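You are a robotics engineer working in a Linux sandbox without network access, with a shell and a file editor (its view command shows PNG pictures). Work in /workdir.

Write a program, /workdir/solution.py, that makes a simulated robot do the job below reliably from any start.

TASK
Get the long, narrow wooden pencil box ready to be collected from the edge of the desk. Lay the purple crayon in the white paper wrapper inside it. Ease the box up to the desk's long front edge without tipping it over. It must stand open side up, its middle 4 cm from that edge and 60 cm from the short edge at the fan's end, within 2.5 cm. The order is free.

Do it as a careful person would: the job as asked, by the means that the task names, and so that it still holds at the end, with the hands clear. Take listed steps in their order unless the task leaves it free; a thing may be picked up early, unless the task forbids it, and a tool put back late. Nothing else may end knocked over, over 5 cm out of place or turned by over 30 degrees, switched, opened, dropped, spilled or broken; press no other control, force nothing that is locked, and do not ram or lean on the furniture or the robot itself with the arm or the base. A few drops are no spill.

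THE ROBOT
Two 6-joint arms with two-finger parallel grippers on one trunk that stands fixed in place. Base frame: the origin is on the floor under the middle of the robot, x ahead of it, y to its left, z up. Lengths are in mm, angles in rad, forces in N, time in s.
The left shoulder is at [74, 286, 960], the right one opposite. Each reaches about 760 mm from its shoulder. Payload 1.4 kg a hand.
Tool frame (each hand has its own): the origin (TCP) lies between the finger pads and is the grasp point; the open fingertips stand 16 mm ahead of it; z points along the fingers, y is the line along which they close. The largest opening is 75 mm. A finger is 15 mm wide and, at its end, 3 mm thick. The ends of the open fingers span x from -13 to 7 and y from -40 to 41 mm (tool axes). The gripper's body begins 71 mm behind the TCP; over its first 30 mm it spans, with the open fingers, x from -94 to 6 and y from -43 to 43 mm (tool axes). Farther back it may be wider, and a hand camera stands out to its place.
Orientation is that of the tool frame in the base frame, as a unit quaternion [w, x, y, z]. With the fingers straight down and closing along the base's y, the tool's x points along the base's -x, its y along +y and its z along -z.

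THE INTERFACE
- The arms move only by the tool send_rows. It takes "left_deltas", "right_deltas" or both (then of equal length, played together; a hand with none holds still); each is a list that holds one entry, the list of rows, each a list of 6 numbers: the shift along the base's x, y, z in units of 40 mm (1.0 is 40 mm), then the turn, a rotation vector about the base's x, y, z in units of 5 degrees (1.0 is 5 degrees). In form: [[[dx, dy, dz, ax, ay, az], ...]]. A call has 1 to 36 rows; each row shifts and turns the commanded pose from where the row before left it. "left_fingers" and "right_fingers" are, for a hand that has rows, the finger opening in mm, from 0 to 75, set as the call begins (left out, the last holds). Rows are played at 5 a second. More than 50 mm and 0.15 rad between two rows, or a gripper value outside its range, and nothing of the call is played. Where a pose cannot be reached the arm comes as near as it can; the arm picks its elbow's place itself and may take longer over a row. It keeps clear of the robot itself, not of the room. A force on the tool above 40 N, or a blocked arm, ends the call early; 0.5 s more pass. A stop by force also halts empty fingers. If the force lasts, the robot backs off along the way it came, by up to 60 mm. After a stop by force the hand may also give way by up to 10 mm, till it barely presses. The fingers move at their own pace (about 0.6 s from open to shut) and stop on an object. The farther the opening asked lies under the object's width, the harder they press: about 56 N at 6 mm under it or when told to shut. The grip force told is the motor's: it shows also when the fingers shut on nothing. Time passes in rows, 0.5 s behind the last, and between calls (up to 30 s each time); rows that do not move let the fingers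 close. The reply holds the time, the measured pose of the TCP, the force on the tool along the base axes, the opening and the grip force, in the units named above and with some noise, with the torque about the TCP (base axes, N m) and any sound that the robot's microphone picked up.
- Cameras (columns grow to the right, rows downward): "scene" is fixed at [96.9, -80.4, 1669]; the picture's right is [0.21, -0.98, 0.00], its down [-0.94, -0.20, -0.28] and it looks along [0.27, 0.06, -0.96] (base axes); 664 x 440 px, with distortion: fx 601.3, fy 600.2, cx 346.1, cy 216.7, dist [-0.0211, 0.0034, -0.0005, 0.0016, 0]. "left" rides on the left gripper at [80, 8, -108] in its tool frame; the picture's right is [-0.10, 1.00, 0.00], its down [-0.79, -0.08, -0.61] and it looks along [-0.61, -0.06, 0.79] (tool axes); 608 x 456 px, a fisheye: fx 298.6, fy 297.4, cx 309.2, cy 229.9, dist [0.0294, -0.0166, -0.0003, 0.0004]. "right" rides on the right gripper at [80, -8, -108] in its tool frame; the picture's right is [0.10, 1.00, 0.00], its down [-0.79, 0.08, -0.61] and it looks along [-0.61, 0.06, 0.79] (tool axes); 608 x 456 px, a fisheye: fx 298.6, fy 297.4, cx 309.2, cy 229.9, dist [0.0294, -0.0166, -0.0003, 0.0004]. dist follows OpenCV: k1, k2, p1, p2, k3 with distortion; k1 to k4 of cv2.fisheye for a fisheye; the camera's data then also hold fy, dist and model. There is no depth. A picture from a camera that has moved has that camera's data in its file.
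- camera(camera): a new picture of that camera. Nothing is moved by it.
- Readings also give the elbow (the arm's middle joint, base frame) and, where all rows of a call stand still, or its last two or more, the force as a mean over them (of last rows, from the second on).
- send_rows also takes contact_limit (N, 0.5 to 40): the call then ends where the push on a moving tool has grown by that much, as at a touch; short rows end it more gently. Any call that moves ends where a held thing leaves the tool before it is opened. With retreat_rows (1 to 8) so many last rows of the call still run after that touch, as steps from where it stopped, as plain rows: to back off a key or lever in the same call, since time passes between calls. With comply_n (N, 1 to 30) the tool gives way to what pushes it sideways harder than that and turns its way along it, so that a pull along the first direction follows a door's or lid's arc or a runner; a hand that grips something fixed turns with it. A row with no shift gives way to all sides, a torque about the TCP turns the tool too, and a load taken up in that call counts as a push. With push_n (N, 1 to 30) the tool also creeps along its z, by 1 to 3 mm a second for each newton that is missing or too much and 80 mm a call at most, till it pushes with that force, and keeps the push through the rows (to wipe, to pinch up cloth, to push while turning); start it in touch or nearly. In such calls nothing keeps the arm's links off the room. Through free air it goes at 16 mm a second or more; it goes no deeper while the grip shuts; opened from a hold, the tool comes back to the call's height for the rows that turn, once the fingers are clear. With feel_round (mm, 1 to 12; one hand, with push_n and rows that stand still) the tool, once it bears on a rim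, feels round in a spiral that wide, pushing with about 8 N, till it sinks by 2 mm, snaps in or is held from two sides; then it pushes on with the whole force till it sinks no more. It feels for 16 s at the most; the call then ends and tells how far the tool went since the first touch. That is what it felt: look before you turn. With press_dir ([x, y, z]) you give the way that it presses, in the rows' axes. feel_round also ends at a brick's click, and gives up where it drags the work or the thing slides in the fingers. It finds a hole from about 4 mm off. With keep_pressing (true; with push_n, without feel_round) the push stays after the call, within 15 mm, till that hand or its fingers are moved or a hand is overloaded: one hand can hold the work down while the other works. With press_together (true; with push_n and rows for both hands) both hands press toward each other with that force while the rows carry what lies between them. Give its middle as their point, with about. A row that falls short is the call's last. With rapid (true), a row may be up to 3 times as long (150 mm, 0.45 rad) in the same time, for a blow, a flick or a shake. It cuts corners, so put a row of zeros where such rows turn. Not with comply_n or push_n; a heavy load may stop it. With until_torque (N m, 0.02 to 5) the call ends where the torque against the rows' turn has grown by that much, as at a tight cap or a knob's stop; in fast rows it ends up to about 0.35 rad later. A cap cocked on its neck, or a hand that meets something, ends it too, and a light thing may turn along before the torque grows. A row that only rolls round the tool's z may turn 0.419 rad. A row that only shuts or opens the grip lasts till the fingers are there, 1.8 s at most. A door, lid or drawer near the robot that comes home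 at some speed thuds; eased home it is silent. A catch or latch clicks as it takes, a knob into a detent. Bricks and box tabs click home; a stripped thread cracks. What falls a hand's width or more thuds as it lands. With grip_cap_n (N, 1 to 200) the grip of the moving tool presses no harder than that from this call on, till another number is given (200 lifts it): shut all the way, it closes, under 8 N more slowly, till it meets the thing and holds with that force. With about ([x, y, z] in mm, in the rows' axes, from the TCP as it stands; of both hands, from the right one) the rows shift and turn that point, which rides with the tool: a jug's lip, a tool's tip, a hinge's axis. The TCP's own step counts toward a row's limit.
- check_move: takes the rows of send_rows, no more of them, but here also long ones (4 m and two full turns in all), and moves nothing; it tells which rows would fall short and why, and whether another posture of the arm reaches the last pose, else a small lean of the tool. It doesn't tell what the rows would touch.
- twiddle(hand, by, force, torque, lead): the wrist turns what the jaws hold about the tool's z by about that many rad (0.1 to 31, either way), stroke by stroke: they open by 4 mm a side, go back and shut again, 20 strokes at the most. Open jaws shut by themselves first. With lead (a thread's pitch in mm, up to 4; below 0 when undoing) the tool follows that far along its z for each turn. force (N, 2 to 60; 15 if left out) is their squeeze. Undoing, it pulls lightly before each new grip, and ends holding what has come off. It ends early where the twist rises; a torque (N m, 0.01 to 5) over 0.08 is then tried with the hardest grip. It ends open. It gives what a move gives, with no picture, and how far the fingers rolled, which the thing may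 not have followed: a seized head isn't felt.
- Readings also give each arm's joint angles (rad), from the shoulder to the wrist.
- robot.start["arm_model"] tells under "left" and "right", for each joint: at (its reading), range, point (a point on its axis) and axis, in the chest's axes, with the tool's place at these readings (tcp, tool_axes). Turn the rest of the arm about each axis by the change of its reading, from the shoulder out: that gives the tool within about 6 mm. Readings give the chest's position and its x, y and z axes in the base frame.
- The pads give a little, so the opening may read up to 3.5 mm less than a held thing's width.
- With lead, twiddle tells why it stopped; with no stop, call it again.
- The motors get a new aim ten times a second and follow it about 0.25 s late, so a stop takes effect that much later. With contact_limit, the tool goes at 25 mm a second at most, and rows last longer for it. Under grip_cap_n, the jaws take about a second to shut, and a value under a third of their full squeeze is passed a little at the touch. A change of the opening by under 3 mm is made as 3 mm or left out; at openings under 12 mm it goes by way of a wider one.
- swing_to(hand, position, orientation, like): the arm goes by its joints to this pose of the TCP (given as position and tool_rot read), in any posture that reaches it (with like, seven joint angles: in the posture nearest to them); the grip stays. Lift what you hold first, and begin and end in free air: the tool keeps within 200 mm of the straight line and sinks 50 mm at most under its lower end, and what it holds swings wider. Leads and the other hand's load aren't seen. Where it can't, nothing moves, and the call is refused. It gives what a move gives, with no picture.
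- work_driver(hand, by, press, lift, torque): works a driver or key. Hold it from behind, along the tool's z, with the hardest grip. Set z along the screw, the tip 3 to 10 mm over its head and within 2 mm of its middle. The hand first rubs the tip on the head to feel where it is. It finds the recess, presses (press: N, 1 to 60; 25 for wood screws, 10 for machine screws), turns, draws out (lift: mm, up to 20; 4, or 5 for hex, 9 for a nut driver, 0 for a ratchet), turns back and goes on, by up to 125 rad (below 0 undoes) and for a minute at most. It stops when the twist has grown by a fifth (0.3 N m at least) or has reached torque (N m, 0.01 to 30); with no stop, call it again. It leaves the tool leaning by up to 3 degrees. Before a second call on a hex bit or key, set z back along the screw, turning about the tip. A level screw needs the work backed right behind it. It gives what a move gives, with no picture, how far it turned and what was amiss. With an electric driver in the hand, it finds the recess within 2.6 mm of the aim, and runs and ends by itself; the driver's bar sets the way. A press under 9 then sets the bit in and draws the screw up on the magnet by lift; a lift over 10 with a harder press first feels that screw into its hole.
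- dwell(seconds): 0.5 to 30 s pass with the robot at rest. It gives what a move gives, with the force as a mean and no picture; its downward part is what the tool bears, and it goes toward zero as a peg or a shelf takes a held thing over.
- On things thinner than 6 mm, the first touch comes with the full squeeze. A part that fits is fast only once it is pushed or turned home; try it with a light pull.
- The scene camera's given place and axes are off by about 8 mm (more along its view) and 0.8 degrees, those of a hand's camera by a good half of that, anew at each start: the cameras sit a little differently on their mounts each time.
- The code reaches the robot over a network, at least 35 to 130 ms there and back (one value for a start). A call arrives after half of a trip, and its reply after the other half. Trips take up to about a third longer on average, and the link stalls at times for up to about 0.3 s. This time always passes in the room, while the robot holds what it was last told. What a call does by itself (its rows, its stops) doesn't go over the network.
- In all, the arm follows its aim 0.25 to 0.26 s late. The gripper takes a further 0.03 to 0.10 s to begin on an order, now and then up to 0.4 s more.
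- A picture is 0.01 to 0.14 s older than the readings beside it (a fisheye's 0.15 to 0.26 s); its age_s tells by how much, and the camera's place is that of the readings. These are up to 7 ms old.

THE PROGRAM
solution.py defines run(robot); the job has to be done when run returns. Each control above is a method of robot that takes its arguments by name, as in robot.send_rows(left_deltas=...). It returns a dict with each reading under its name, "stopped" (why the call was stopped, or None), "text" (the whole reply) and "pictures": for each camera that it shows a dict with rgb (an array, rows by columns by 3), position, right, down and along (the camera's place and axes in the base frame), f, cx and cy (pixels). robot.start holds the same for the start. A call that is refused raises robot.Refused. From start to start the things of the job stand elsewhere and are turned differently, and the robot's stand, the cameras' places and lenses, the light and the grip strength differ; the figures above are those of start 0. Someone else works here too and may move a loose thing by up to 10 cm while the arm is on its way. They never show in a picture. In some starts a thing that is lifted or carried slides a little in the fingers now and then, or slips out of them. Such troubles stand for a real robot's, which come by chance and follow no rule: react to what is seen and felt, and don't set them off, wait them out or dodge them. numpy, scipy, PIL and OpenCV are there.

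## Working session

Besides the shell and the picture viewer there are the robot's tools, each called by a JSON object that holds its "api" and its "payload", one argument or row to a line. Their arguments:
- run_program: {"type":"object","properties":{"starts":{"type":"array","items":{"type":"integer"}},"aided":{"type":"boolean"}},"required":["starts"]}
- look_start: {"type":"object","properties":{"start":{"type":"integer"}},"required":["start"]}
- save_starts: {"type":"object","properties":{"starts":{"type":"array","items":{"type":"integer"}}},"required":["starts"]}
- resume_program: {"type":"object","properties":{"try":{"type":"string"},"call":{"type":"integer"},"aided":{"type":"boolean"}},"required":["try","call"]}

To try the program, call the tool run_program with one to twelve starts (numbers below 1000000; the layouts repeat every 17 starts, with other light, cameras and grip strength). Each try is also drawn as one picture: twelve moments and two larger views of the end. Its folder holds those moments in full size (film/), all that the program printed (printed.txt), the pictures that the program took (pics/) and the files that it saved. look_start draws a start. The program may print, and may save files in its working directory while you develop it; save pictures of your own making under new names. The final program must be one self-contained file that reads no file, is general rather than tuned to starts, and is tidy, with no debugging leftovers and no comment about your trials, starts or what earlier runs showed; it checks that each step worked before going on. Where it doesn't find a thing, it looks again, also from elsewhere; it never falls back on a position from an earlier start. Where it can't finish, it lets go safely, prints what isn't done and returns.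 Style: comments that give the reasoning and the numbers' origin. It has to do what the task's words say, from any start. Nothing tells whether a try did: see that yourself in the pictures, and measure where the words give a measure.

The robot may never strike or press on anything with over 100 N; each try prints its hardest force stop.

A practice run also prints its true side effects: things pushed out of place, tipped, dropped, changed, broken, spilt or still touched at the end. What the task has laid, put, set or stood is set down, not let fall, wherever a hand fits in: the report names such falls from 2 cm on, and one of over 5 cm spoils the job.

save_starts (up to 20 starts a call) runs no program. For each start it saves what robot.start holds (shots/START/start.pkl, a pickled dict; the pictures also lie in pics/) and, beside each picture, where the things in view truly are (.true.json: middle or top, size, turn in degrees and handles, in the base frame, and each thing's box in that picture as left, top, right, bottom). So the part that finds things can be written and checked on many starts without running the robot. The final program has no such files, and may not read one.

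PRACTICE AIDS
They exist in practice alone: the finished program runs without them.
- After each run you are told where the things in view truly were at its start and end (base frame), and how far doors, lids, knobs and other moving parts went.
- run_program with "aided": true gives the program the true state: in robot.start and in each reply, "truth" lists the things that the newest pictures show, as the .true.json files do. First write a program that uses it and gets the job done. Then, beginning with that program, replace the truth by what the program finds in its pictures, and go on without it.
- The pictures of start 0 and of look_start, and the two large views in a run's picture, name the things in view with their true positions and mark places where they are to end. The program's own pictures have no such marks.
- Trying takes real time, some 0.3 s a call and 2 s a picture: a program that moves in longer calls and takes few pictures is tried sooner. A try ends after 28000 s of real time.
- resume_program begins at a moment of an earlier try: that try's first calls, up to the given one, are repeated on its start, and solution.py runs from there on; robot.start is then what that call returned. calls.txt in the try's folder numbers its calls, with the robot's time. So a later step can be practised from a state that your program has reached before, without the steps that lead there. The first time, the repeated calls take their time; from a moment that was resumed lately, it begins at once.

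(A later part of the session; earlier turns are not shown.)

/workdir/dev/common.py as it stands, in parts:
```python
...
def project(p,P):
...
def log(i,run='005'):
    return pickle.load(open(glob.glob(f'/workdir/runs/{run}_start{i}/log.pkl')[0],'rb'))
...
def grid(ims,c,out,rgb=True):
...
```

```bash
cd /workdir; sed -n 1100,1140p dev/main.py; cat dev/wrap.py; cat dev/res.py; cat dev/ed.py; cat runs/016_start14/trace.txt | cut -c1-220 | head -120
```

```text
    def next_step(self):
        # The crayon goes first: it may lie in the box's way, and the box is safer inland.
        if self.goal is None:
            self.survey()
        elif lies_in(self.crayon, self.box):
            self.slide_box(self.box._replace(centre=self.goal, heading=self.inward + np.pi / 2))
        elif self.crayon_spots():
            self.lay_crayon()
        else:
            self.make_room()


def run(robot):
    job, dead_ends = Job(robot), 0
    # Three steps do the job; the rest are for setbacks.  Each is judged by the next look.
    for steps_left in range(15, -1, -1):
        try:
            job.take_stock()
            if not job.undone() or not steps_left:
                break
            job.next_step()
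        except (Setback, robot.Refused) as setback:
            print("Setback:", setback)
            dead_ends += isinstance(setback, DeadEnd)
            if dead_ends == 4:
                break
    try:
        job.clear_hands()
    except (Setback, robot.Refused) as setback:
        print("While clearing the hands:", setback)
    undone = job.undone()
    print("Not done: " + "; ".join(undone) + "." if undone else
          "Done: the crayon lies in the box, and the box stands at its place by the edge.")
import time,pickle,numpy as np
exec(compile(open('/workdir/dev/main.py').read(),'main.py','exec'))
import os
if os.path.exists('/workdir/dev/force.py'): exec(open('/workdir/dev/force.py').read())
_F=open('trace.txt','w');_T={};_L=[];_t0=time.process_time()
def tr(*a): print('%5.1f'%(time.process_time()-_t0),*a,file=_F,flush=True)
def r1(x): return np.round(np.asarray(x,float),1).tolist()
def _upd(r):
    _T.update({t['name']+('T' if 'top' in t else ''):t for t in r.get('truth',[]) or []})
_search=search
def search(view,h,score,size,c,rad,hs,step):
    b=_search(view,h,score,size,c,rad,hs,step)
    if step in(0.7,0.5) and rad>2:
        n='pencil box' if step==0.7 else 'crayon';t=_T.get(n)
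        tr('   find',n,'%.2f'%b[0],r1(b[1]),r1(np.degrees(b[2])),'' if not t else 'vs truth %s %.1f'%(r1(b[1]-t['centre'][:2]),np.degrees(wrap(b[2]-np.radians(t['yaw']),np.pi))))
    return b
_register=register
def register(v,c,n,d):
    w,a=_register(v,c,n,d);tr('   reg doubt',d,'agree %.2f'%a,r1(w.position-v.position),r1(np.degrees(Rotation.from_matrix(w.axes@v.axes.T).as_rotvec())));return w,a
_mount=mount_error
def mount_error(*a):
    m,c=_mount(*a);tr('   mount',r1(m),'%.2f'%c);return m,c
_mg=measure_goal
def measure_goal(v,c,n,i):
    g,i2=_mg(v,c,n,i);s=''
    if 'walnut deskT' in _T:
        d=_T['walnut deskT'];Fm=frame(np.radians(d['yaw']));s='err uv %s cam %s'%(r1(Fm@(g-n+_B[0]-d['top'][:2])+[360,340]),r1(Fm@(v.position[:2]-d['top'][:2])))
    tr('  GOAL',r1(g),r1(np.degrees(i2)),r1(np.degrees(i)),s);return g,i2
_B=[None]
def _wrapm(cls,name,fmt):
    f=getattr(cls,name)
    def g(self,*a,**k):
        try: r=f(self,*a,**k)
        except Exception as e:
            if name in('next_step','take_stock'): tr('EXC',repr(e))
            raise
        s=fmt(self,r,*a,**k)
        if s: tr(s)
        return r
    setattr(cls,name,g)
_rows=Arm.rows
def rows(self,poses,stride): self.aim=poses[-1];return _rows(self,poses,stride)
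Arm.rows=rows
def fs(s,r,rows,fingers=None,**k):
    tip,ax=s.pose();m=any(any(x) for x in rows)
    e='aim %s %s err %s %s'%(r1(s.aim[0]-[0,0,760]),r1(np.degrees(angles_of(s.aim[1]))),r1(tip-s.aim[0]),r1(np.degrees(Rotation.from_matrix(ax@s.aim[1].T).as_rotvec()))) if m else 'still h %.1f'%s.height()
    return ' %s t%.0f n%d %s F%s o%.1f %s'%(s.side[0],s.reading['time'],len(rows),e,r1(s.reading[s.side+'_force']),s.opening,(r or '')[:60])
_wrapm(Arm,'send',lambda *a,**k:'     '+fs(*a,**k))
_wrapm(Arm,'touch_down',lambda s,r,*a:'  touch h %.1f F%s'%(r,r1(s.reading[s.side+'_force'])))
_wrapm(Arm,'grip',lambda s,r,*a:'  grip o %.1f h %.1f'%(s.opening,s.height()))
_wrapm(Arm,'look',lambda s,r,*a:'  look shift %s turn %s h %.1f'%(r1(s.shift),r1(np.degrees(Rotation.from_matrix(s.turn).as_rotvec())),s.height()))
_wrapm(Arm,'can_follow',lambda s,r,*a:'' if r else '  cannot follow '+s.side)
def fstock(s,r):
    if 'pencil box' in _T: _B[0]=np.array(_T['pencil box']['centre'][:2])
    return 'STOCK lift %s %s boxerr %s'%(s.lift,s.undone(),None if s.goal is None else r1(frame(s.inward)@(s.box.centre-s.goal)))
_wrapm(Job,'take_stock',fstock)
_wrapm(Job,'next_step',lambda s,r:'')
_wrapm(Job,'plan_crayon',lambda s,r,*a:'PLAN crayon %s %s %s %s'%(r[0].side,(r1(np.degrees(r[1].stance)),r1(r[1].offset)),r1(np.degrees(r[2].stance)),r[2].offset))
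_wrapm(Job,'plan_slide',lambda s,r,*a:'PLAN slide %s %s %s'%(r[0].side,r1(np.degrees(r[1].stance)),r[1].offset))
class _R:
    def __init__(s,r): s.r=r;s.start=r.start;s.Refused=r.Refused;s.last=r.start;_upd(r.start)
    def check_move(s,**k): return s.r.check_move(**k)
    def send_rows(s,**k): s.last=s.r.send_rows(**k);_upd(s.last);return s.last
    def camera(s,camera):
        r=s.r.camera(camera=camera);_upd(r);tr('  pic',len(_L),camera)
        _L.append(dict(cam=camera,pic=r['pictures'][camera],truth=dict(_T),read={k:v for k,v in s.last.items() if k not in('pictures','truth')}));return r
_run=run
def run(robot):
    try: _run(_R(robot))
    finally: pickle.dump(_L,open('log.pkl','wb'))
import sys,glob,re,pickle,numpy as np
for d in sorted(glob.glob(f'/workdir/runs/{sys.argv[1]}_start*'),key=lambda d:int(d.split('start')[1])):
    T=open(d+'/trace.txt').read().splitlines();print('==',d.split('start')[1])
    g=[l.split('GOAL')[1] for l in T if 'GOAL' in l]
    print('  goal',[re.search(r'uv (\[.*?\])',l).group(1) if 'uv' in l else l.split(']')[0] for l in g])
    print('  ',' | '.join(re.sub(r'\s+',' ',l[6:]).replace('.0,',',').replace('.0]',']') for l in T if re.search('PLAN|EXC|touch|grip|cannot',l)))
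    f=lambda n:[float(l.split(n)[1].split()[0]) for l in T if n in l]
    print('   box',f('find pencil box'),'\n   crayon',f('find crayon'),'\n   agree',f('agree'),T[-1].split('boxerr')[-1],T[-1][:6])
s=open('/workdir/dev/main.py').read()
def rep(a,b):
    global s
    assert s.count(a)>=1,a
    s=s.replace(a,b)
def between(a,b,new):
    global s
    i=s.index(a);j=s.index(b,i);s=s[:i]+new+s[j:]
def save(): open('/workdir/dev/main.py','w').write(s);compile(s,'m','exec')
  0.0       l t4 n15 aim [250.0, 480.0, 225.0] [-0.0, -0.0, 0.0] err [-3.0, 1.0, 0.5] [0.5, 0.2, 0.1] F[-1.2, -2.0, -2.3] o75.0 
  0.0       r t7 n12 aim [250.0, -480.0, 225.0] [-0.0, -0.0, 0.0] err [-1.2, -2.3, -3.2] [-0.7, -0.1, -0.2] F[-2.1, 2.9, -0.9] o75.0 
  0.1   pic 0 scene
  0.7    find pencil box 0.85 [388.3, -20.6] 135.0 vs truth [-0.7, 19.4] -0.0
  1.5    find pencil box 0.85 [388.3, -20.6] 135.0 vs truth [-0.7, 19.4] -0.0
  4.7    find crayon 0.97 [362.4, 155.1] 137.0 vs truth [1.4, 19.1] 0.0
  4.7 STOCK lift 0.0 ['the crayon is not in the box', 'the box is not at its place by the edge'] boxerr None
  4.7       r t14 n9 aim [396.5, -353.3, 221.8] [42.7, 10.0, 0.0] err [-0.9, -1.7, 6.2] [0.2, -0.0, -0.3] F[-4.7, 0.0, -2.7] o75.0 
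  4.7   pic 1 right
  5.0    mount [3.4, -3.1, -1.7] 0.67
 11.1    reg doubt 1.0 agree 0.24 [9.6, 21.7, 0.4] [-1.2, 4.2, 1.4]
 11.1   look shift [-0.6, 20.8, -5.9] turn [-1.2, 4.2, 1.4] h 222.0
 11.6   GOAL [337.7, -88.1] 44.0 42.7 err uv [2.9, 4.8] cam [-572.9, -548.1]
 11.6       r t23 n6 aim [469.4, -252.9, 221.8] [44.0, 10.0, 0.0] err [-0.1, 1.4, 0.8] [0.6, 0.1, 0.8] F[-5.3, -0.4, -3.7] o75.0 
 11.7   pic 2 right
 11.9    mount [3.9, -3.1, -1.6] 0.74
 16.7    reg doubt 0.4 agree 0.36 [-0.3, -3.7, -0.0] [-1.0, -0.2, 0.0]
 16.7   look shift [-0.5, 15.3, -7.1] turn [-2.2, 4.0, 1.4] h 221.4
 17.2   GOAL [338.2, -88.2] 44.0 44.0 err uv [3.1, 4.5] cam [-473.0, -543.2]
 17.2       r t30 n4 aim [434.7, -216.9, 221.8] [44.0, 10.0, 0.0] err [2.3, 2.7, -4.1] [-0.1, 1.1, 0.3] F[5.1, 0.8, 2.0] o75.0 
 17.2   pic 3 right
 17.5    mount [3.4, -3.1, -1.5] 0.80
 22.5    reg doubt 0.4 agree 0.36 [-0.2, -1.9, 0.5] [-0.7, -0.3, 0.0]
 22.5   look shift [-0.3, 12.0, -7.2] turn [-2.9, 3.8, 1.4] h 217.5
 23.0   GOAL [336.8, -86.8] 44.0 44.0 err uv [3.1, 6.4] cam [-465.8, -492.2]
 23.0       r t38 n6 aim [468.2, -323.6, 221.8] [44.0, 10.0, 0.0] err [-0.1, -1.8, 2.7] [-0.8, -0.9, -0.5] F[-5.3, 1.1, -3.0] o75.0 
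 23.0   pic 4 right
 23.3    mount [12.4, -9.0, -16.7] 0.56
 28.1    reg doubt 0.4 agree 0.32 [2.1, 5.1, 0.1] [1.5, 0.8, 0.2]
 28.1   look shift [0.0, 20.1, -6.1] turn [-1.4, 4.5, 1.6] h 225.6
 28.5   GOAL [339.6, -89.1] 44.0 44.0 err uv [3.5, 2.9] cam [-517.8, -584.6]
 28.6       r t46 n11 aim [250.0, -480.0, 225.0] [-0.0, -0.0, 0.0] err [7.1, 1.3, -6.3] [0.7, -0.3, 0.5] F[3.2, -2.1, 1.4] o75.0 
 28.6   pic 5 scene
 29.1    find pencil box 0.85 [388.6, -38.4] 135.0 vs truth [-0.4, 1.6] -0.0
 32.3    find crayon 0.97 [362.6, 137.4] 137.0 vs truth [1.6, 1.4] 0.0
 32.3 STOCK lift 0.0 ['the crayon is not in the box', 'the box is not at its place by the edge'] boxerr [82.8, 13.6]
 33.3 PLAN crayon left ([180.0, 10.0, 0.0], [0.0, 0.0]) [180.0, 10.0, 0.0] [24  0]
 33.3       l t55 n15 aim [362.6, 137.4, 95.0] [-43.0, 10.0, 0.0] err [2.4, -1.7, -0.9] [-0.4, 0.0, 0.1] F[-2.7, 2.0, -0.5] o75.0 
 33.3   pic 6 left
 33.5    mount [4.8, 0.0, -6.8] 0.78
 35.5    reg doubt 1.0 agree 0.36 [7.8, 10.9, 6.9] [1.3, 2.8, -0.6]
 35.5   look shift [1.3, 12.8, 1.8] turn [1.3, 2.8, -0.6] h 95.8
 35.8    find crayon 0.98 [363.9, 138.9] 137.0 vs truth [2.9, 2.9] 0.0
 35.8       l t60 n6 still h 95.6 F[-1.1, 1.8, 0.4] o29.5 
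 35.8       l t60 n2 aim [365.2, 143.5, 69.3] [-43.3, 8.7, -0.6] err [3.1, -1.1, 3.8] [-0.6, -0.2, 0.0] F[1.0, -0.1, 1.5] o29.5 
 35.8       l t62 n3 aim [363.9, 138.9, 43.0] [-43.0, 10.0, 0.0] err [-0.4, -0.1, 0.4] [0.0, 0.1, -0.2] F[-0.6, 1.6, 1.8] o29.5 
 35.8   pic 7 left
 37.1    reg doubt 0.4 agree 0.30 [0.9, -1.2, -1.1] [0.2, 0.0, -0.1]
 37.1   look shift [2.1, 12.0, 0.3] turn [1.5, 2.8, -0.6] h 41.9
 37.3    find crayon 0.00 [355.4, 98.9] -5.0 vs truth [-14.6, -109.1] 34.0
 37.3 EXC Setback('a thing is no longer where it was')
 37.3       l t65 n4 aim [364.3, 138.0, 95.0] [-43.3, 9.7, 0.1] err [-5.3, 1.8, -10.5] [0.4, 1.1, -0.1] F[-0.3, 0.0, -1.8] o29.5 
 37.3       l t69 n16 aim [250.0, 480.0, 225.0] [-0.0, -0.0, 0.0] err [3.4, -2.3, 6.7] [0.5, -0.8, 0.2] F[-2.3, -2.0, -2.1] o75.0 
 37.3   pic 8 scene
 37.9    find pencil box 0.85 [388.6, -38.4] 135.0 vs truth [-0.4, 1.6] -0.0
 40.8    find crayon 0.98 [371.7, 210.6] 141.0 vs truth [1.7, 2.6] 0.0
 40.8 STOCK lift 0.0 ['the crayon is not in the box', 'the box is not at its place by the edge'] boxerr [82.8, 13.6]
 41.7 PLAN crayon left ([180.0, 10.0, 0.0], [0.0, 0.0]) [180.0, 10.0, 0.0] [24  0]
 41.7       l t76 n13 aim [371.7, 210.6, 95.0] [-39.0, 10.0, 0.0] err [-2.6, 7.1, -1.6] [0.6, 0.2, -0.1] F[-6.0, 2.6, 0.3] o75.0 
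 41.7   pic 9 left
 41.9    mount [4.8, 0.0, -6.8] 0.74
 43.9    reg doubt 1.0 agree 0.34 [5.0, 8.8, 6.8] [0.6, 2.6, -0.5]
 43.9   look shift [-0.8, 9.3, 2.9] turn [0.6, 2.6, -0.5] h 96.3
 44.2    find crayon 0.86 [371.8, 209.2] 140.0 vs truth [1.8, 1.2] -1.0
 44.2       l t81 n6 still h 96.4 F[-2.5, 0.6, 0.0] o30.6 
 44.2       l t82 n2 aim [370.2, 218.0, 69.7] [-39.7, 8.7, -0.5] err [4.4, -2.0, 4.0] [-0.3, -0.6, -0.1] F[-2.3, 1.4, 0.8] o30.6 
 44.2       l t84 n3 aim [371.8, 209.2, 43.0] [-40.0, 10.0, 0.0] err [-0.8, -2.5, -0.6] [-0.1, 0.2, -0.1] F[0.1, 0.7, 2.7] o30.6 
 44.2   pic 10 left
 45.2    reg doubt 0.4 agree 0.44 [1.8, 0.1, -1.2] [0.1, 0.2, 0.1]
 45.2   look shift [0.8, 9.6, 1.3] turn [0.6, 2.7, -0.4] h 40.9
 45.5    find crayon 0.94 [373.6, 208.2] 141.0 vs truth [3.6, 0.2] -0.0
 45.5       l t86 n2 aim [372.8, 207.2, 33.9] [-39.9, 9.8, -0.2] err [0.1, -0.0, 2.6] [-0.0, 0.1, -0.2] F[0.2, 0.4, 3.5] o30.6 
 45.5       l t87 n3 aim [373.0, 207.5, 26.9] [-39.6, 9.8, -0.2] err [0.0, -0.3, 8.4] [0.0, 0.0, 0.2] F[1.6, -0.2, 11.2] o30.4 
 45.5       l t89 n7 still h 35.8 F[2.1, 0.2, 6.9] o30.4 
 45.5   touch h 35.8 F[2.1, 0.2, 6.9]
 45.5 EXC Setback('the fingers came down on something beside the crayon')
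 45.5       l t91 n4 aim [373.1, 207.2, 95.0] [-39.3, 9.9, -0.1] err [-2.6, 1.4, -13.5] [0.3, 0.7, -0.1] F[0.9, 0.4, -1.6] o30.6 
 45.5       l t94 n14 aim [250.0, 480.0, 225.0] [-0.0, -0.0, 0.0] err [-0.6, -4.8, 5.9] [0.2, -0.8, 0.1] F[-3.1, -2.9, -2.5] o75.0 
 45.5   pic 11 scene
 46.1    find pencil box 0.85 [388.6, -38.4] 135.0 vs truth [-0.4, 1.6] -0.0
 49.3    find crayon 0.98 [371.7, 210.6] 141.0 vs truth [1.7, 2.6] 0.0
 49.3 STOCK lift 0.0 ['the crayon is not in the box', 'the box is not at its place by the edge'] boxerr [82.8, 13.6]
 50.2 PLAN crayon left ([180.0, 10.0, 0.0], [14.0, 0.0]) [180.0, 10.0, 0.0] [24  0]
 50.2       l t102 n13 aim [360.8, 219.4, 95.0] [-39.0, 10.0, 0.0] err [-3.7, 7.0, -0.9] [0.7, 0.5, 0.2] F[-3.0, 1.8, 0.7] o75.0 
 50.2   pic 12 left
 50.4    mount [4.8, -0.3, -6.5] 0.76
 52.5    reg doubt 1.0 agree 0.33 [5.3, 8.1, 6.1] [0.4, 2.6, -0.4]
 52.5   look shift [-0.5, 8.5, 2.3] turn [0.4, 2.6, -0.4] h 96.4
 52.8    find crayon 0.87 [372.2, 208.1] 141.0 vs truth [2.2, 0.1] -0.0
 52.8       l t107 n6 still h 96.9 F[-3.2, 1.6, 0.0] o30.1 
 52.8       l t108 n2 aim [359.5, 225.6, 70.0] [-39.0, 8.6, -0.6] err [6.3, -1.2, 3.2] [-0.3, -0.5, -0.2] F[-0.1, -0.3, 3.8] o30.1 
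 52.8       l t109 n3 aim [361.4, 216.9, 43.0] [-39.0, 10.0, 0.0] err [0.2, 0.3, -0.5] [-0.2, 0.2, -0.3] F[0.7, 0.6, 2.9] o30.1 
 52.8   pic 13 left
 53.9    reg doubt 0.4 agree 0.44 [2.2, 0.3, -0.8] [0.1, 0.2, 0.0]
 53.9   look shift [1.4, 9.0, 1.2] turn [0.5, 2.7, -0.4] h 41.4
 54.2    find crayon 0.94 [374.5, 207.1] 141.0 vs truth [4.5, -0.9] 0.0
 54.2       l t112 n2 aim [363.4, 217.5, 35.5] [-39.2, 9.8, -0.3] err [0.4, -1.8, 1.0] [-0.0, 0.1, -0.0] F[0.0, 0.2, 3.6] o30.1 
 54.2       l t113 n3 aim [363.5, 217.1, 29.6] [-39.2, 9.8, -0.2] err [0.6, -1.0, 5.8] [0.3, -0.2, 0.3] F[0.3, -0.3, 8.0] o30.1 
 54.2       l t114 n4 aim [363.5, 216.8, 23.7] [-39.1, 9.9, -0.2] err [1.1, 0.1, 10.7] [0.2, -0.2, 0.2] F[-2.0, -0.5, 15.8] o29.9 
 54.2       l t117 n7 still h 35.7 F[2.0, -1.8, 6.6] o30.1 
 54.2   touch h 35.7 F[2.0, -1.8, 6.6]
 54.2 EXC Setback('the fingers came down on something beside the crayon')
 54.2       l t118 n4 aim [364.4, 217.0, 95.0] [-38.9, 9.9, 0.1] err [-6.1, 1.8, -14.5] [0.4, 1.2, -0.1] F[0.1, 0.3, -1.5] o30.1 
 54.3       l t121 n13 aim [250.0, 480.0, 225.0] [-0.0, -0.0, 0.0] err [3.2, -3.6, 7.6] [-0.3, -1.1, -0.2] F[-1.4, -2.6, -3.5] o75.0 
 54.3   pic 14 scene
 54.8    find pencil box 0.85 [388.6, -38.4] 135.0 vs truth [-0.4, 1.6] -0.0
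 57.8    find crayon 0.98 [371.7, 210.6] 141.0 vs truth [1.7, 2.6] 0.0
 57.8 STOCK lift 0.0 ['the crayon is not in the box', 'the box is not at its place by the edge'] boxerr [82.8, 13.6]
 58.6 PLAN crayon left ([165.0, 10.0, 0.0], [28.0, 0.0]) [180.0, 10.0, 0.0] [24  0]
 58.6       l t129 n12 aim [349.9, 228.3, 95.0] [-54.0, 10.0, 0.0] err [-1.8, 7.3, -2.5] [0.6, 0.2, 0.6] F[-1.5, 0.0, -0.5] o75.0 
 58.6   pic 15 left
 58.9    mount [5.0, -0.3, -6.7] 0.79
 60.8    reg doubt 1.0 agree 0.32 [5.2, 8.2, 5.0] [0.3, 2.5, -0.3]
 60.8   look shift [-0.3, 8.5, 2.3] turn [0.3, 2.5, -0.3] h 94.8
 61.1    find crayon 0.83 [372.3, 209.0] 142.0 vs truth [2.3, 1.0] 1.0
 61.1       l t134 n6 still h 94.8 F[-1.7, 0.6, 0.4] o35.0 
 61.1       l t135 n2 aim [349.1, 235.1, 68.9] [-53.4, 8.9, -0.8] err [4.8, -3.2, 1.3] [-0.2, -0.7, -0.7] F[5.7, -0.6, 1.1] o35.0 
 61.1       l t136 n2 aim [350.2, 226.2, 43.0] [-53.0, 10.0, 0.0] err [-1.1, -0.1, 1.4] [-0.4, -0.1, 0.2] F[1.9, 1.2, 1.2] o35.0 
 61.1   pic 16 left
 62.4    reg doubt 0.4 agree 0.37 [0.9, 0.4, -1.0] [0.1, 0.0, -0.0]
```

```bash
cd /workdir; python3 dev/res.py 016 | cut -c1-900; cat dev/show.py; python3 dev/show.py 016 14 8 9 10 16
```

```text
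== 7
  goal ['[2.4, -2.2]', '[1.2, -3.8]', '[2.0, 0.1]', '[2.4, -1.7]']
   PLAN crayon left ([180, 10, 0], [0, 0]) [180, 10, 0] [24 0] |  touch h 2.1 F[0.3, 0.4, 5] |  grip o 6.9 h 1.9 |  touch h 7.3 F[-2.2, 2.6, 4.5] | PLAN slide left [180, 10, 0] [0 0] |  grip o 59.8 h 8.8 |  touch h 10.3 F[-1.5, 4.6, 5.9]
   box [0.83, 0.85, 0.85, 0.51, 0.82, 0.67, 0.67, 0.71] 
   crayon [0.99, 0.99, 0.99, 0.99, 0.98, 0.97] 
   agree [0.41, 0.4, 0.39, 0.41, 0.32, 0.23, 0.44, 0.47, 0.54, 0.43]  [7.2, -1.8]  47.9 
== 8
  goal ['[1.8, 13.3]', '[2.3, -1.9]', '[2.6, -0.3]', '[2.2, -0.3]']
   PLAN crayon left ([180, 10, 0], [0, 0]) [180, 10, 0] [24 0] |  touch h 3.4 F[-0.9, 1.5, 5.4] |  grip o 6.8 h 3.3 |  touch h 6.9 F[0.8, -0.9, 4.4] | PLAN slide right [180, 10, 0] [0 0] |  grip o 59.8 h 11.1 |  touch h 9.9 F[1.1, 2.1, 5.1]
   box [0.87, 0.87, 0.87, 0.53, 0.53, 0.86, 0.68, 0.67, 0.82] 
   crayon [0.95, 0.95, 0.97, 0.96, 0.96, 0.93] 
   agree [0.22, 0.16, 0.27, 0.27, 0.24, 0.46, 0.5, 0.39, 0.45, 0.45, 0.49, 0.41]  [0.1, 1.2]  53.6 
== 11
  goal ['[2.8, -1.9]', '[3.2, -2.5]', '[3.2, 3.2]', '[2.4, -2.2]']
   PLAN crayon left ([0, 10, 0], [0, 0]) [180, 10, 0] [24 0] |  touch h 3.8 F[-0.4, 2.2, 5.5] |  grip o 6.6 h 3.7 |  touch h 6.4 F[-0.8, 1, 4.4] | PLAN slide left [180, 20, 0] [0 0] |  grip o 59.7 h 5.6 |  touch h 7.4 F[2.5, -0.6, 4.9] | PLAN slide right [180, 10, 0] [0 0] |  grip o 59.7 h 9.8 |  touch h 9.4 F[0.9, -0.8, 4]
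   box [0.8, 0.81, 0.81, 0.53, 0.82, 0.69, 0.69, 0.81, 0.67, 0.67, 0.82] 
   crayon [0.97, 0.97, 0.97, 0.98, 0.96, 0.33, 0.77, 0.71] 
   agree [0.4, 0.38, 0.4, 0.31, 0.37, 0.31, 0.36, 0.42, 0.49, 0.37, 0.36, 0.34, 0.32]  [-0.8, -0.4]  66.4 
== 13
  goal ['[2.1, 1.8]', '[2.4, 2.4]', '[3.3, 3.5]', '[2.8, 1.7]']
   PLAN crayon left ([0, 10, 0], [0, 0]) [180, 10, 0] [24 0] |  touch h 2.8 F[-1.1, 1.6, 3.2] |  grip o 6.7 h 2.4 |  touch h 6.5 F[8, -7.3, 4.7] | PLAN slide right [180, 10, 0] [0 0] |  grip o 59.8 h 8.6 |  touch h 6.9 F[1.1, 1.7, 5.4]
   box [0.9, 0.9, 0.9, 0.55, 0.89, 0.71, 0.68, 0.87] 
   crayon [0.99, 0.99, 0.98, 0.98, 0.98, 0.97] 
   agree [0.29, 0.36, 0.41, 0.32, 0.5, 0.39, 0.28, 0.33, 0.54, 0.4]  [-2.6, 3.0]  48.9 
== 14
  goal ['[2.9, 4.8]', '[3.1, 4.5]', '[3.1, 6.4]', '[3.5, 2.9]']
   PLAN crayon left ([180, 10, 0], [0, 0]) [180, 10, 0] [24 0] | EXC Setback('a thing is no longer where it was') | PLAN crayon left ([180, 10, 0], [0, 0]) [180, 10, 0] [24 0] |  touch h 35.8 F[2.1, 0.2, 6.9] | EXC Setback('the fingers came down on something beside the crayon') | PLAN crayon left ([180, 10, 0], [14, 0]) [180, 10, 0] [24 0] |  touch h 35.7 F[2, -1.8, 6.6] | EXC Setback('the fingers came down on something beside the crayon') | PLAN crayon left ([165, 10, 0], [28, 0]) [180, 10, 0] [24 0] |  touch h 34.2 F[-2.7, 0.3, 5.9] | EXC Setback('the fingers came down on something beside the crayon') | PLAN crayon left ([195, 10, 0], [-14, 0]) [180, 10, 0] [0 0] |  touch h 35.9 F[-1.1, -0.7, 7.8] | EXC Setback('the fingers came down on something beside the crayon') | PLAN crayon left ([165, 10, 0], [-28, 0]) [180, 10, 0] [0 0] |  touch h 4.7 F[-0.4, 1.5, 4.5] |  grip o 6.6 h 4.9 |  to
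   box [0.85, 0.85, 0.85, 0.85, 0.85, 0.85, 0.85, 0.85, 0.48, 0.86, 0.84, 0.67, 0.8] 
   crayon [0.97, 0.97, 0.98, 0.0, 0.98, 0.86, 0.94, 0.98, 0.87, 0.94, 0.98, 0.83, 0.92, 0.98, 0.98, 0.98, 0.98, 0.96, 0.97, 0.91, 0.52, 0.98] 
   agree [0.24, 0.36, 0.36, 0.32, 0.36, 0.3, 0.34, 0.44, 0.33, 0.44, 0.32, 0.37, 0.39, 0.43, 0.33, 0.39, 0.32, 0.34, 0.25, 0.23, 0.39]  [-4.2, 1.7] 102.0 
== 15
  goal ['[-0.2, -0.4]', '[0.0, 2.5]', '[0.3, 4.0]', '[0.2, -0.2]']
   PLAN crayon left ([0, 10, 0], [0, 0]) [180, 10, 0] [24 0] |  touch h 4.1 F[-2.3, -0.2, 4.3] |  grip o 6.7 h 3.9 |  touch h 6.6 F[-1.3, 0.8, 3.8] | PLAN slide right [180, 10, 0] [0 0] |  grip o 59.9 h 7.6 |  touch h 5.8 F[-1.8, -0.2, 5.6]
   box [0.68, 0.82, 0.82, 0.54, 0.8, 0.7, 0.72, 0.73] 
   crayon [0.93, 0.93, 0.96, 0.95, 0.94, 0.26, 0.66] 
   agree [0.25, 0.38, 0.39, 0.29, 0.51, 0.45, 0.36, 0.56, 0.57, 0.51, 0.35]  [-1.5, 1.4]  62.9 
== 16
  goal ['[2.5, 4.7]', '[2.1, 2.3]', '[2.7, 7.8]', '[2.0, 1.8]']
   PLAN crayon left ([0, 10, 0], [0, 0]) [180, 10, 0] [24 0] |  touch h 3.8 F[0.4, -0.3, 4.4] | EXC Setback('the grip missed') | PLAN crayon left ([0, 10, 0], [0, 0]) [180, 10, 0] [24 0] |  touch h 1.8 F[0.6, -0.1, 4] |  grip o 6.8 h 1.8 |  touch h 6.2 F[-0.8, 1.9, 3.2] | PLAN slide left [180, 10, 0] [0 0] |  grip o 59.8 h 5.1 |  touch h 7.3 F[-2.2, 4.1, 4.7]
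   box [0.88, 0.88, 0.88, 0.88, 0.5, 0.86, 0.66, 0.64, 0.87] 
   crayon [0.97, 0.98, 0.99, 0.98, 0.96, 0.99, 0.99, 0.99, 0.91, 0.7] 
   agree [0.24, 0.32, 0.32, 0.29, 0.31, 0.27, 0.28, 0.23, 0.2, 0.25, 0.4, 0.5, 0.41]  [3.0, -4.3]  61.8 
from common import *
L=log(int(sys.argv[2]),sys.argv[1]);n=[int(a) for a in sys.argv[3:]]
ims=[]
for k in n:
    im=L[k]['pic']['rgb'].copy();cv2.putText(im,str(k),(5,25),0,0.8,(0,255,0),2);ims.append(im)
grid(ims,min(3,len(ims)),'m1.png')
```

View /workdir/dev/m1.png

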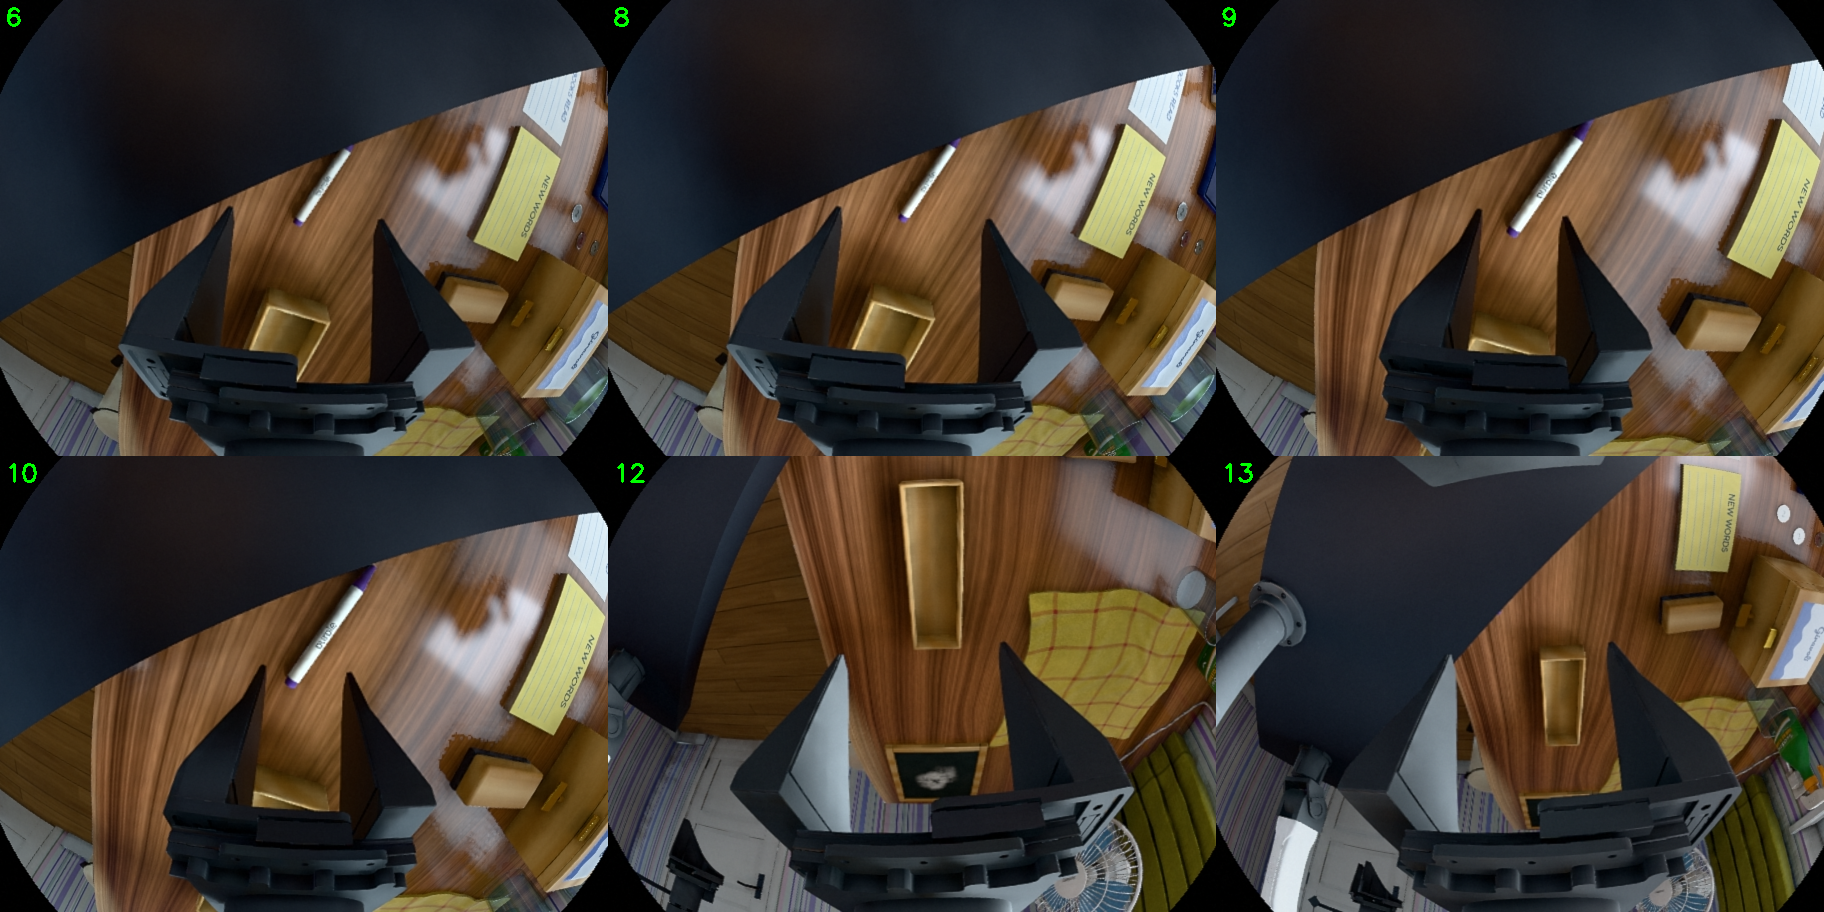

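```bash
cd /workdir; ls; rm -f m1.png; cd dev; python3 show.py 016 14 8 9 10 16; grep -n "grip missed" -B22 -A12 ../runs/016_start16/trace.txt | cut -c1-200
```

```text
dev
m1.png
pics
runs
shots
solution.py
start0
40- 30.9    mount [1.1, 1.4, 5.3] 0.81
41- 33.3    reg doubt 1.0 agree 0.31 [-2.1, -2.4, 1.3] [-0.6, -2.9, 0.1]
42- 33.3   look shift [3.2, -3.5, 3.4] turn [-0.6, -2.9, 0.1] h 102.2
43- 33.6    find crayon 0.99 [306.6, 39.8] 284.0 vs truth [3.6, 0.8] -2.0
44- 33.6       l t57 n6 still h 102.3 F[-1.9, 2.6, -0.2] o30.3 
45- 33.6       l t58 n2 aim [308.8, 38.6, 72.7] [-74.9, 10.7, 1.0] err [2.3, -1.5, 3.1] [-0.1, -0.2, -0.3] F[-1.9, 2.3, 2.0] o30.3 
46- 33.6       l t59 n3 aim [306.6, 39.8, 43.0] [-76.0, 10.0, 0.0] err [-0.3, -0.6, -0.8] [-0.2, 0.0, 0.1] F[-1.0, 1.3, 2.0] o30.3 
47- 33.6   pic 7 left
48- 35.1    reg doubt 0.4 agree 0.27 [2.3, -3.5, -0.1] [-0.1, -0.0, -0.4]
49- 35.1   look shift [4.9, -7.2, 3.4] turn [-0.7, -3.0, -0.3] h 42.2
50- 35.4    find crayon 0.98 [307.1, 36.7] 285.0 vs truth [39.1, -33.3] -3.0
51- 35.4       l t62 n2 aim [307.8, 35.6, 36.2] [-76.1, 10.2, -0.0] err [0.8, -1.2, 0.8] [-0.3, -0.1, -0.3] F[0.1, -0.5, 2.5] o30.3 
52- 35.4       l t63 n2 aim [307.7, 35.8, 30.2] [-75.9, 10.2, -0.0] err [-0.6, 0.2, -0.3] [0.2, 0.2, -0.4] F[0.5, 0.0, 1.1] o30.3 
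53- 35.4       l t64 n2 aim [307.5, 36.0, 24.1] [-75.6, 10.1, -0.0] err [-0.5, 0.7, -1.6] [-0.2, -0.2, -0.2] F[-1.4, -0.4, 1.0] o30.3 
54- 35.4       l t65 n2 aim [307.4, 36.3, 18.1] [-75.4, 10.1, -0.0] err [-0.7, 0.6, 0.3] [0.0, 0.0, 0.3] F[-2.1, 1.2, 1.4] o30.3 
55- 35.4       l t66 n2 aim [307.2, 36.5, 12.0] [-75.2, 10.0, -0.0] err [0.6, -1.0, 1.2] [-0.2, 0.0, 0.1] F[-0.6, -0.1, 2.0] o30.3 
56- 35.4       l t67 n3 aim [307.1, 36.7, 6.0] [-75.0, 10.0, -0.0] err [0.8, -0.6, 1.0] [-0.1, -0.1, -0.0] F[-0.3, -0.5, 1.6] o30.3 
57- 35.4       l t69 n7 still h 3.8 F[0.4, -0.3, 4.4] o30.3 
58- 35.4   touch h 3.8 F[0.4, -0.3, 4.4]
59- 35.4       l t72 n6 still h 4.0 F[0.4, -0.9, 4.7] o16.1 
60- 35.4       l t74 n7 still h 3.9 F[0.4, -0.8, 5.1] o16.1 
61- 35.4       l t76 n6 still h 3.9 F[-2.7, 1.9, 4.7] o0.0 
62: 35.4 EXC Setback('the grip missed')
63- 35.4       l t78 n6 still h 3.9 F[-2.1, 2.4, 4.0] o17.8 
64- 35.4       l t79 n2 aim [311.6, 35.6, 10.4] [-75.1, 10.3, 0.6] err [0.3, -0.3, -6.3] [0.0, -0.2, -0.1] F[0.7, -0.3, 1.8] o17.8 
65- 35.4       l t80 n4 aim [310.8, 35.5, 17.0] [-75.0, 10.2, 0.4] err [-8.1, 7.5, -8.9] [1.4, 1.8, 0.2] F[-0.6, 0.7, -1.6] o18.0 
66- 35.4       l t82 n6 aim [310.0, 35.4, 23.5] [-75.0, 10.2, 0.2] err [-0.7, 0.7, -0.1] [0.1, 0.5, 0.2] F[-2.3, 0.8, -2.1] o18.0 
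67- 35.4       l t83 n2 aim [309.1, 35.3, 30.0] [-75.0, 10.2, 0.1] err [1.3, -1.4, 0.4] [-0.2, -0.1, 0.2] F[2.3, -1.1, -2.2] o18.0 
68- 35.4       l t84 n2 aim [308.3, 35.2, 36.5] [-75.0, 10.1, -0.1] err [0.5, 0.1, 0.7] [-0.2, -0.1, -0.1] F[0.4, -0.8, -2.7] o18.0 
69- 35.4       l t85 n4 aim [307.5, 35.1, 95.0] [-75.0, 10.1, -0.3] err [-0.6, 1.7, 0.6] [0.2, -0.2, -0.1] F[-1.1, 0.1, -2.1] o18.0 
70- 35.4       l t90 n18 aim [250.0, 480.0, 225.0] [-0.0, -0.0, 0.0] err [2.0, -6.7, 2.2] [0.2, -1.1, 0.1] F[-2.4, -2.6, -2.8] o75.0 
71- 35.5   pic 8 scene
72- 36.0    find pencil box 0.88 [434.6, 57.0] 134.9 vs truth [3.6, 1.0] -0.1
73- 39.2    find crayon 0.96 [257.8, 81.4] 288.0 vs truth [2.8, 0.4] 1.0
74- 39.2 STOCK lift 4.8144578313253605 ['the crayon is not in the box', 'the box is not at its place by the edge'] boxerr [181.6, 52.3]
```

View /workdir/dev/m1.png

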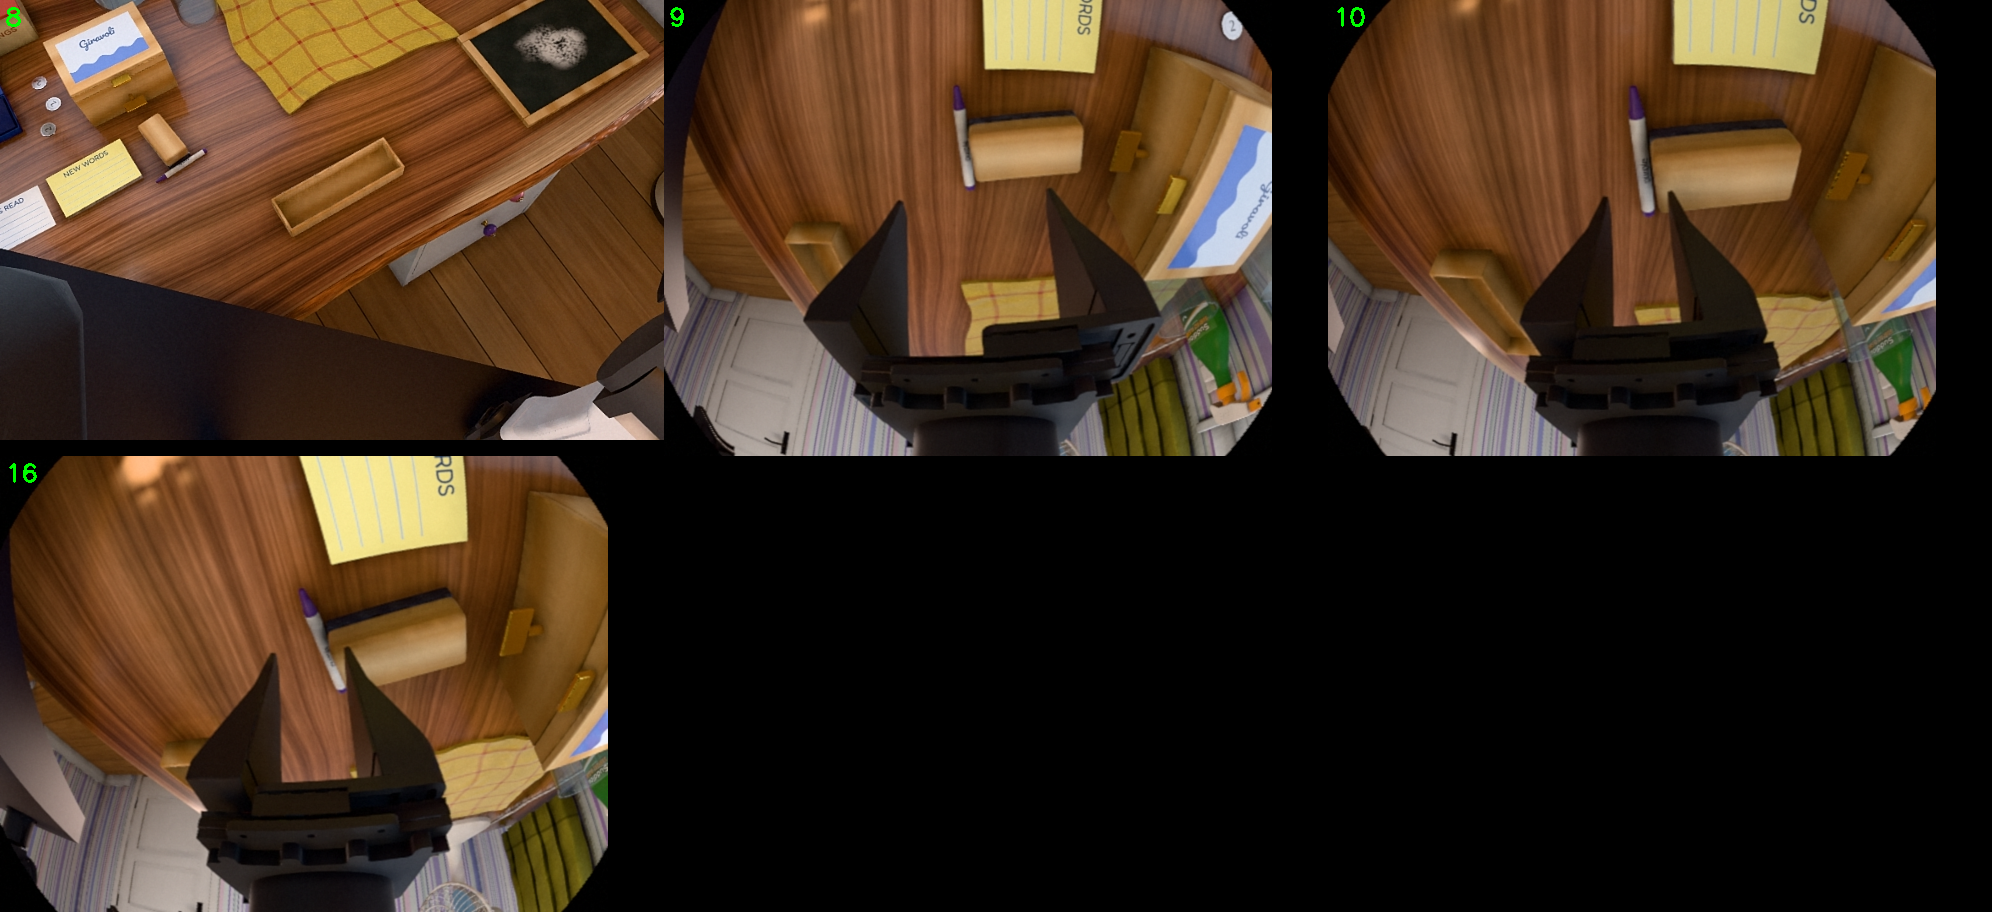

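```bash
cd /workdir/dev; grep -n "pic\|find crayon\|STOCK" ../runs/016_start15/trace.txt | tail -12 | cut -c1-160;  grep -n "pic\|find crayon\|STOCK" ../runs/016_start11/trace.txt | tail -18 | cut -c1-160; cat common.py
```

```text
72: 38.6   pic 8 left
78: 39.6   pic 9 left
97: 40.9   pic 10 scene
99: 44.6    find crayon 0.94 [391.3, -50.0] 315.0 vs truth [-3.7, 1.0] 1.0
100: 44.6 STOCK lift 27.138683127571994 ['the box is not at its place by the edge'] boxerr [85.2, 26.2]
103: 45.1   pic 11 right
110: 47.1   pic 12 right
140: 48.6   pic 13 scene
142: 52.3    find crayon 0.26 [475.5, 326.3] 358.0 vs truth [107.5, 439.3] 43.0
144: 52.4   pic 14 right
148: 62.9    find crayon 0.66 [365.1, -112.4] 315.0 vs truth [-2.9, 0.6] 0.0
150: 62.9 STOCK lift 27.138683127571994 [] boxerr [-1.5, 1.4]
50: 33.3    find crayon 0.98 [310.2, 66.8] 258.0 vs truth [-2.8, -4.2] 1.0
76: 33.4   pic 8 left
82: 34.8   pic 9 left
101: 36.4   pic 10 scene
103: 40.2    find crayon 0.96 [440.5, 34.9] 316.0 vs truth [1.5, -1.1] 1.0
104: 40.2 STOCK lift 6.69435483870967 ['the box is not at its place by the edge'] boxerr [124.3, 58.7]
107: 40.7   pic 11 left
116: 42.9   pic 12 left
148: 44.8   pic 13 scene
150: 48.5    find crayon 0.33 [176.6, 71.4] 124.0 vs truth [-260.4, 225.4] -10.0
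152: 48.5   pic 14 right
156: 57.2    find crayon 0.77 [441.8, -153.0] 314.0 vs truth [4.8, 1.0] -0.0
158: 57.2 STOCK lift 6.69435483870967 ['the box is not at its place by the edge'] boxerr [9.8, -6.5]
161: 57.7   pic 15 right
168: 60.5   pic 16 right
193: 62.5   pic 17 scene
195: 66.4    find crayon 0.71 [428.8, -158.1] 313.0 vs truth [2.8, -1.1] -1.0
196: 66.4 STOCK lift 6.69435483870967 [] boxerr [-0.8, -0.4]
import pickle,json,sys,numpy as np,cv2
def load(i): return pickle.load(open(f'/workdir/shots/{i}/start.pkl','rb'))
def truth(i):
    T={}
    for c in ['scene','left','right']:
        for t in json.load(open(f'/workdir/shots/{i}/pics/000_{c}.true.json'))['things']:
            T[t['name']+('T' if 'top' in t else '')]=t
    return T
def project(p,P):
    P=np.asarray(P,float)
    d=P-np.asarray(p['position'])
    x=d@np.asarray(p['right']);y=d@np.asarray(p['down']);z=d@np.asarray(p['along'])
    k=p['dist']
    if p['model']=='fisheye':
        r=np.hypot(x,y)+1e-9;th=np.arctan2(r,z)
        t2=th*th
        td=th*(1+k[0]*t2+k[1]*t2**2+k[2]*t2**3+k[3]*t2**4)
        a=x/r*td;b=y/r*td
        ok=th<1.25
    else:
        zz=np.maximum(z,1e-3);x=x/zz;y=y/zz;r2=x*x+y*y
        s=1+k[0]*r2+k[1]*r2**2+k[4]*r2**3
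        a=x*s+2*k[2]*x*y+k[3]*(r2+2*x*x);b=y*s+k[2]*(r2+2*y*y)+2*k[3]*x*y
        ok=(z>0)&(r2<1.5)
    u=p['cx']+p['f']*a;v=p['cy']+p['fy']*b
    return np.stack([np.where(ok,u,-1e4),np.where(ok,v,-1e4)],-1)
def deskframe(T):
    d=T['walnut deskT'];a=np.radians(d['yaw'])
    return np.array(d['top'][:2]),np.array([np.cos(a),np.sin(a)]),np.array([-np.sin(a),np.cos(a)])
def ortho(p,c,U,V,ur,vr,res,z=760):
    # rows: u descending; cols: v descending
    us=np.arange(ur[1],ur[0],-res);vs=np.arange(vr[1],vr[0],-res)
    vv,uu=np.meshgrid(vs,us)
    P=np.dstack([c[0]+uu*U[0]+vv*V[0],c[1]+uu*U[1]+vv*V[1],np.full(uu.shape,z)])
    q=project(p,P).astype(np.float32)
    return cv2.remap(p['rgb'],q[...,0],q[...,1],cv2.INTER_LINEAR)
import glob
def log(i,run='005'):
    return pickle.load(open(glob.glob(f'/workdir/runs/{run}_start{i}/log.pkl')[0],'rb'))
def get(L,tag,n=0): return [e for e in L if e['tag']==tag][n]
def grid(ims,c,out,rgb=True):
    H=max(i.shape[0] for i in ims);W=max(i.shape[1] for i in ims)
    r=(len(ims)+c-1)//c
    M=np.zeros((r*H,c*W,3),np.uint8)
    for k,im in enumerate(ims):
        if im.ndim==2: im=np.dstack([im]*3)
        M[k//c*H:k//c*H+im.shape[0],k%c*W:k%c*W+im.shape[1]]=np.clip(im,0,255)
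    cv2.imwrite(out,M[:,:,::-1] if rgb else M)
```

```bash
cd /workdir/dev; cat > t9.py <<'E'
from common import *
ims=[]
for st,ks in ((15,(13,14)),(11,(13,14))):
    L=log(st,'016')
    for k in ks:
        p=L[k]['pic'];c=L[k]['truth']['crayon']['centre']
        u,v=project(p,c).astype(int)
        im=cv2.copyMakeBorder(p['rgb'],100,100,100,100,0)[v+20:v+180,u+20:u+180]
        ims.append(cv2.resize(im,None,fx=3,fy=3,interpolation=cv2.INTER_CUBIC))
grid(ims,4,'m1.png')
E
python3 t9.py
```

```text
(no output)
```

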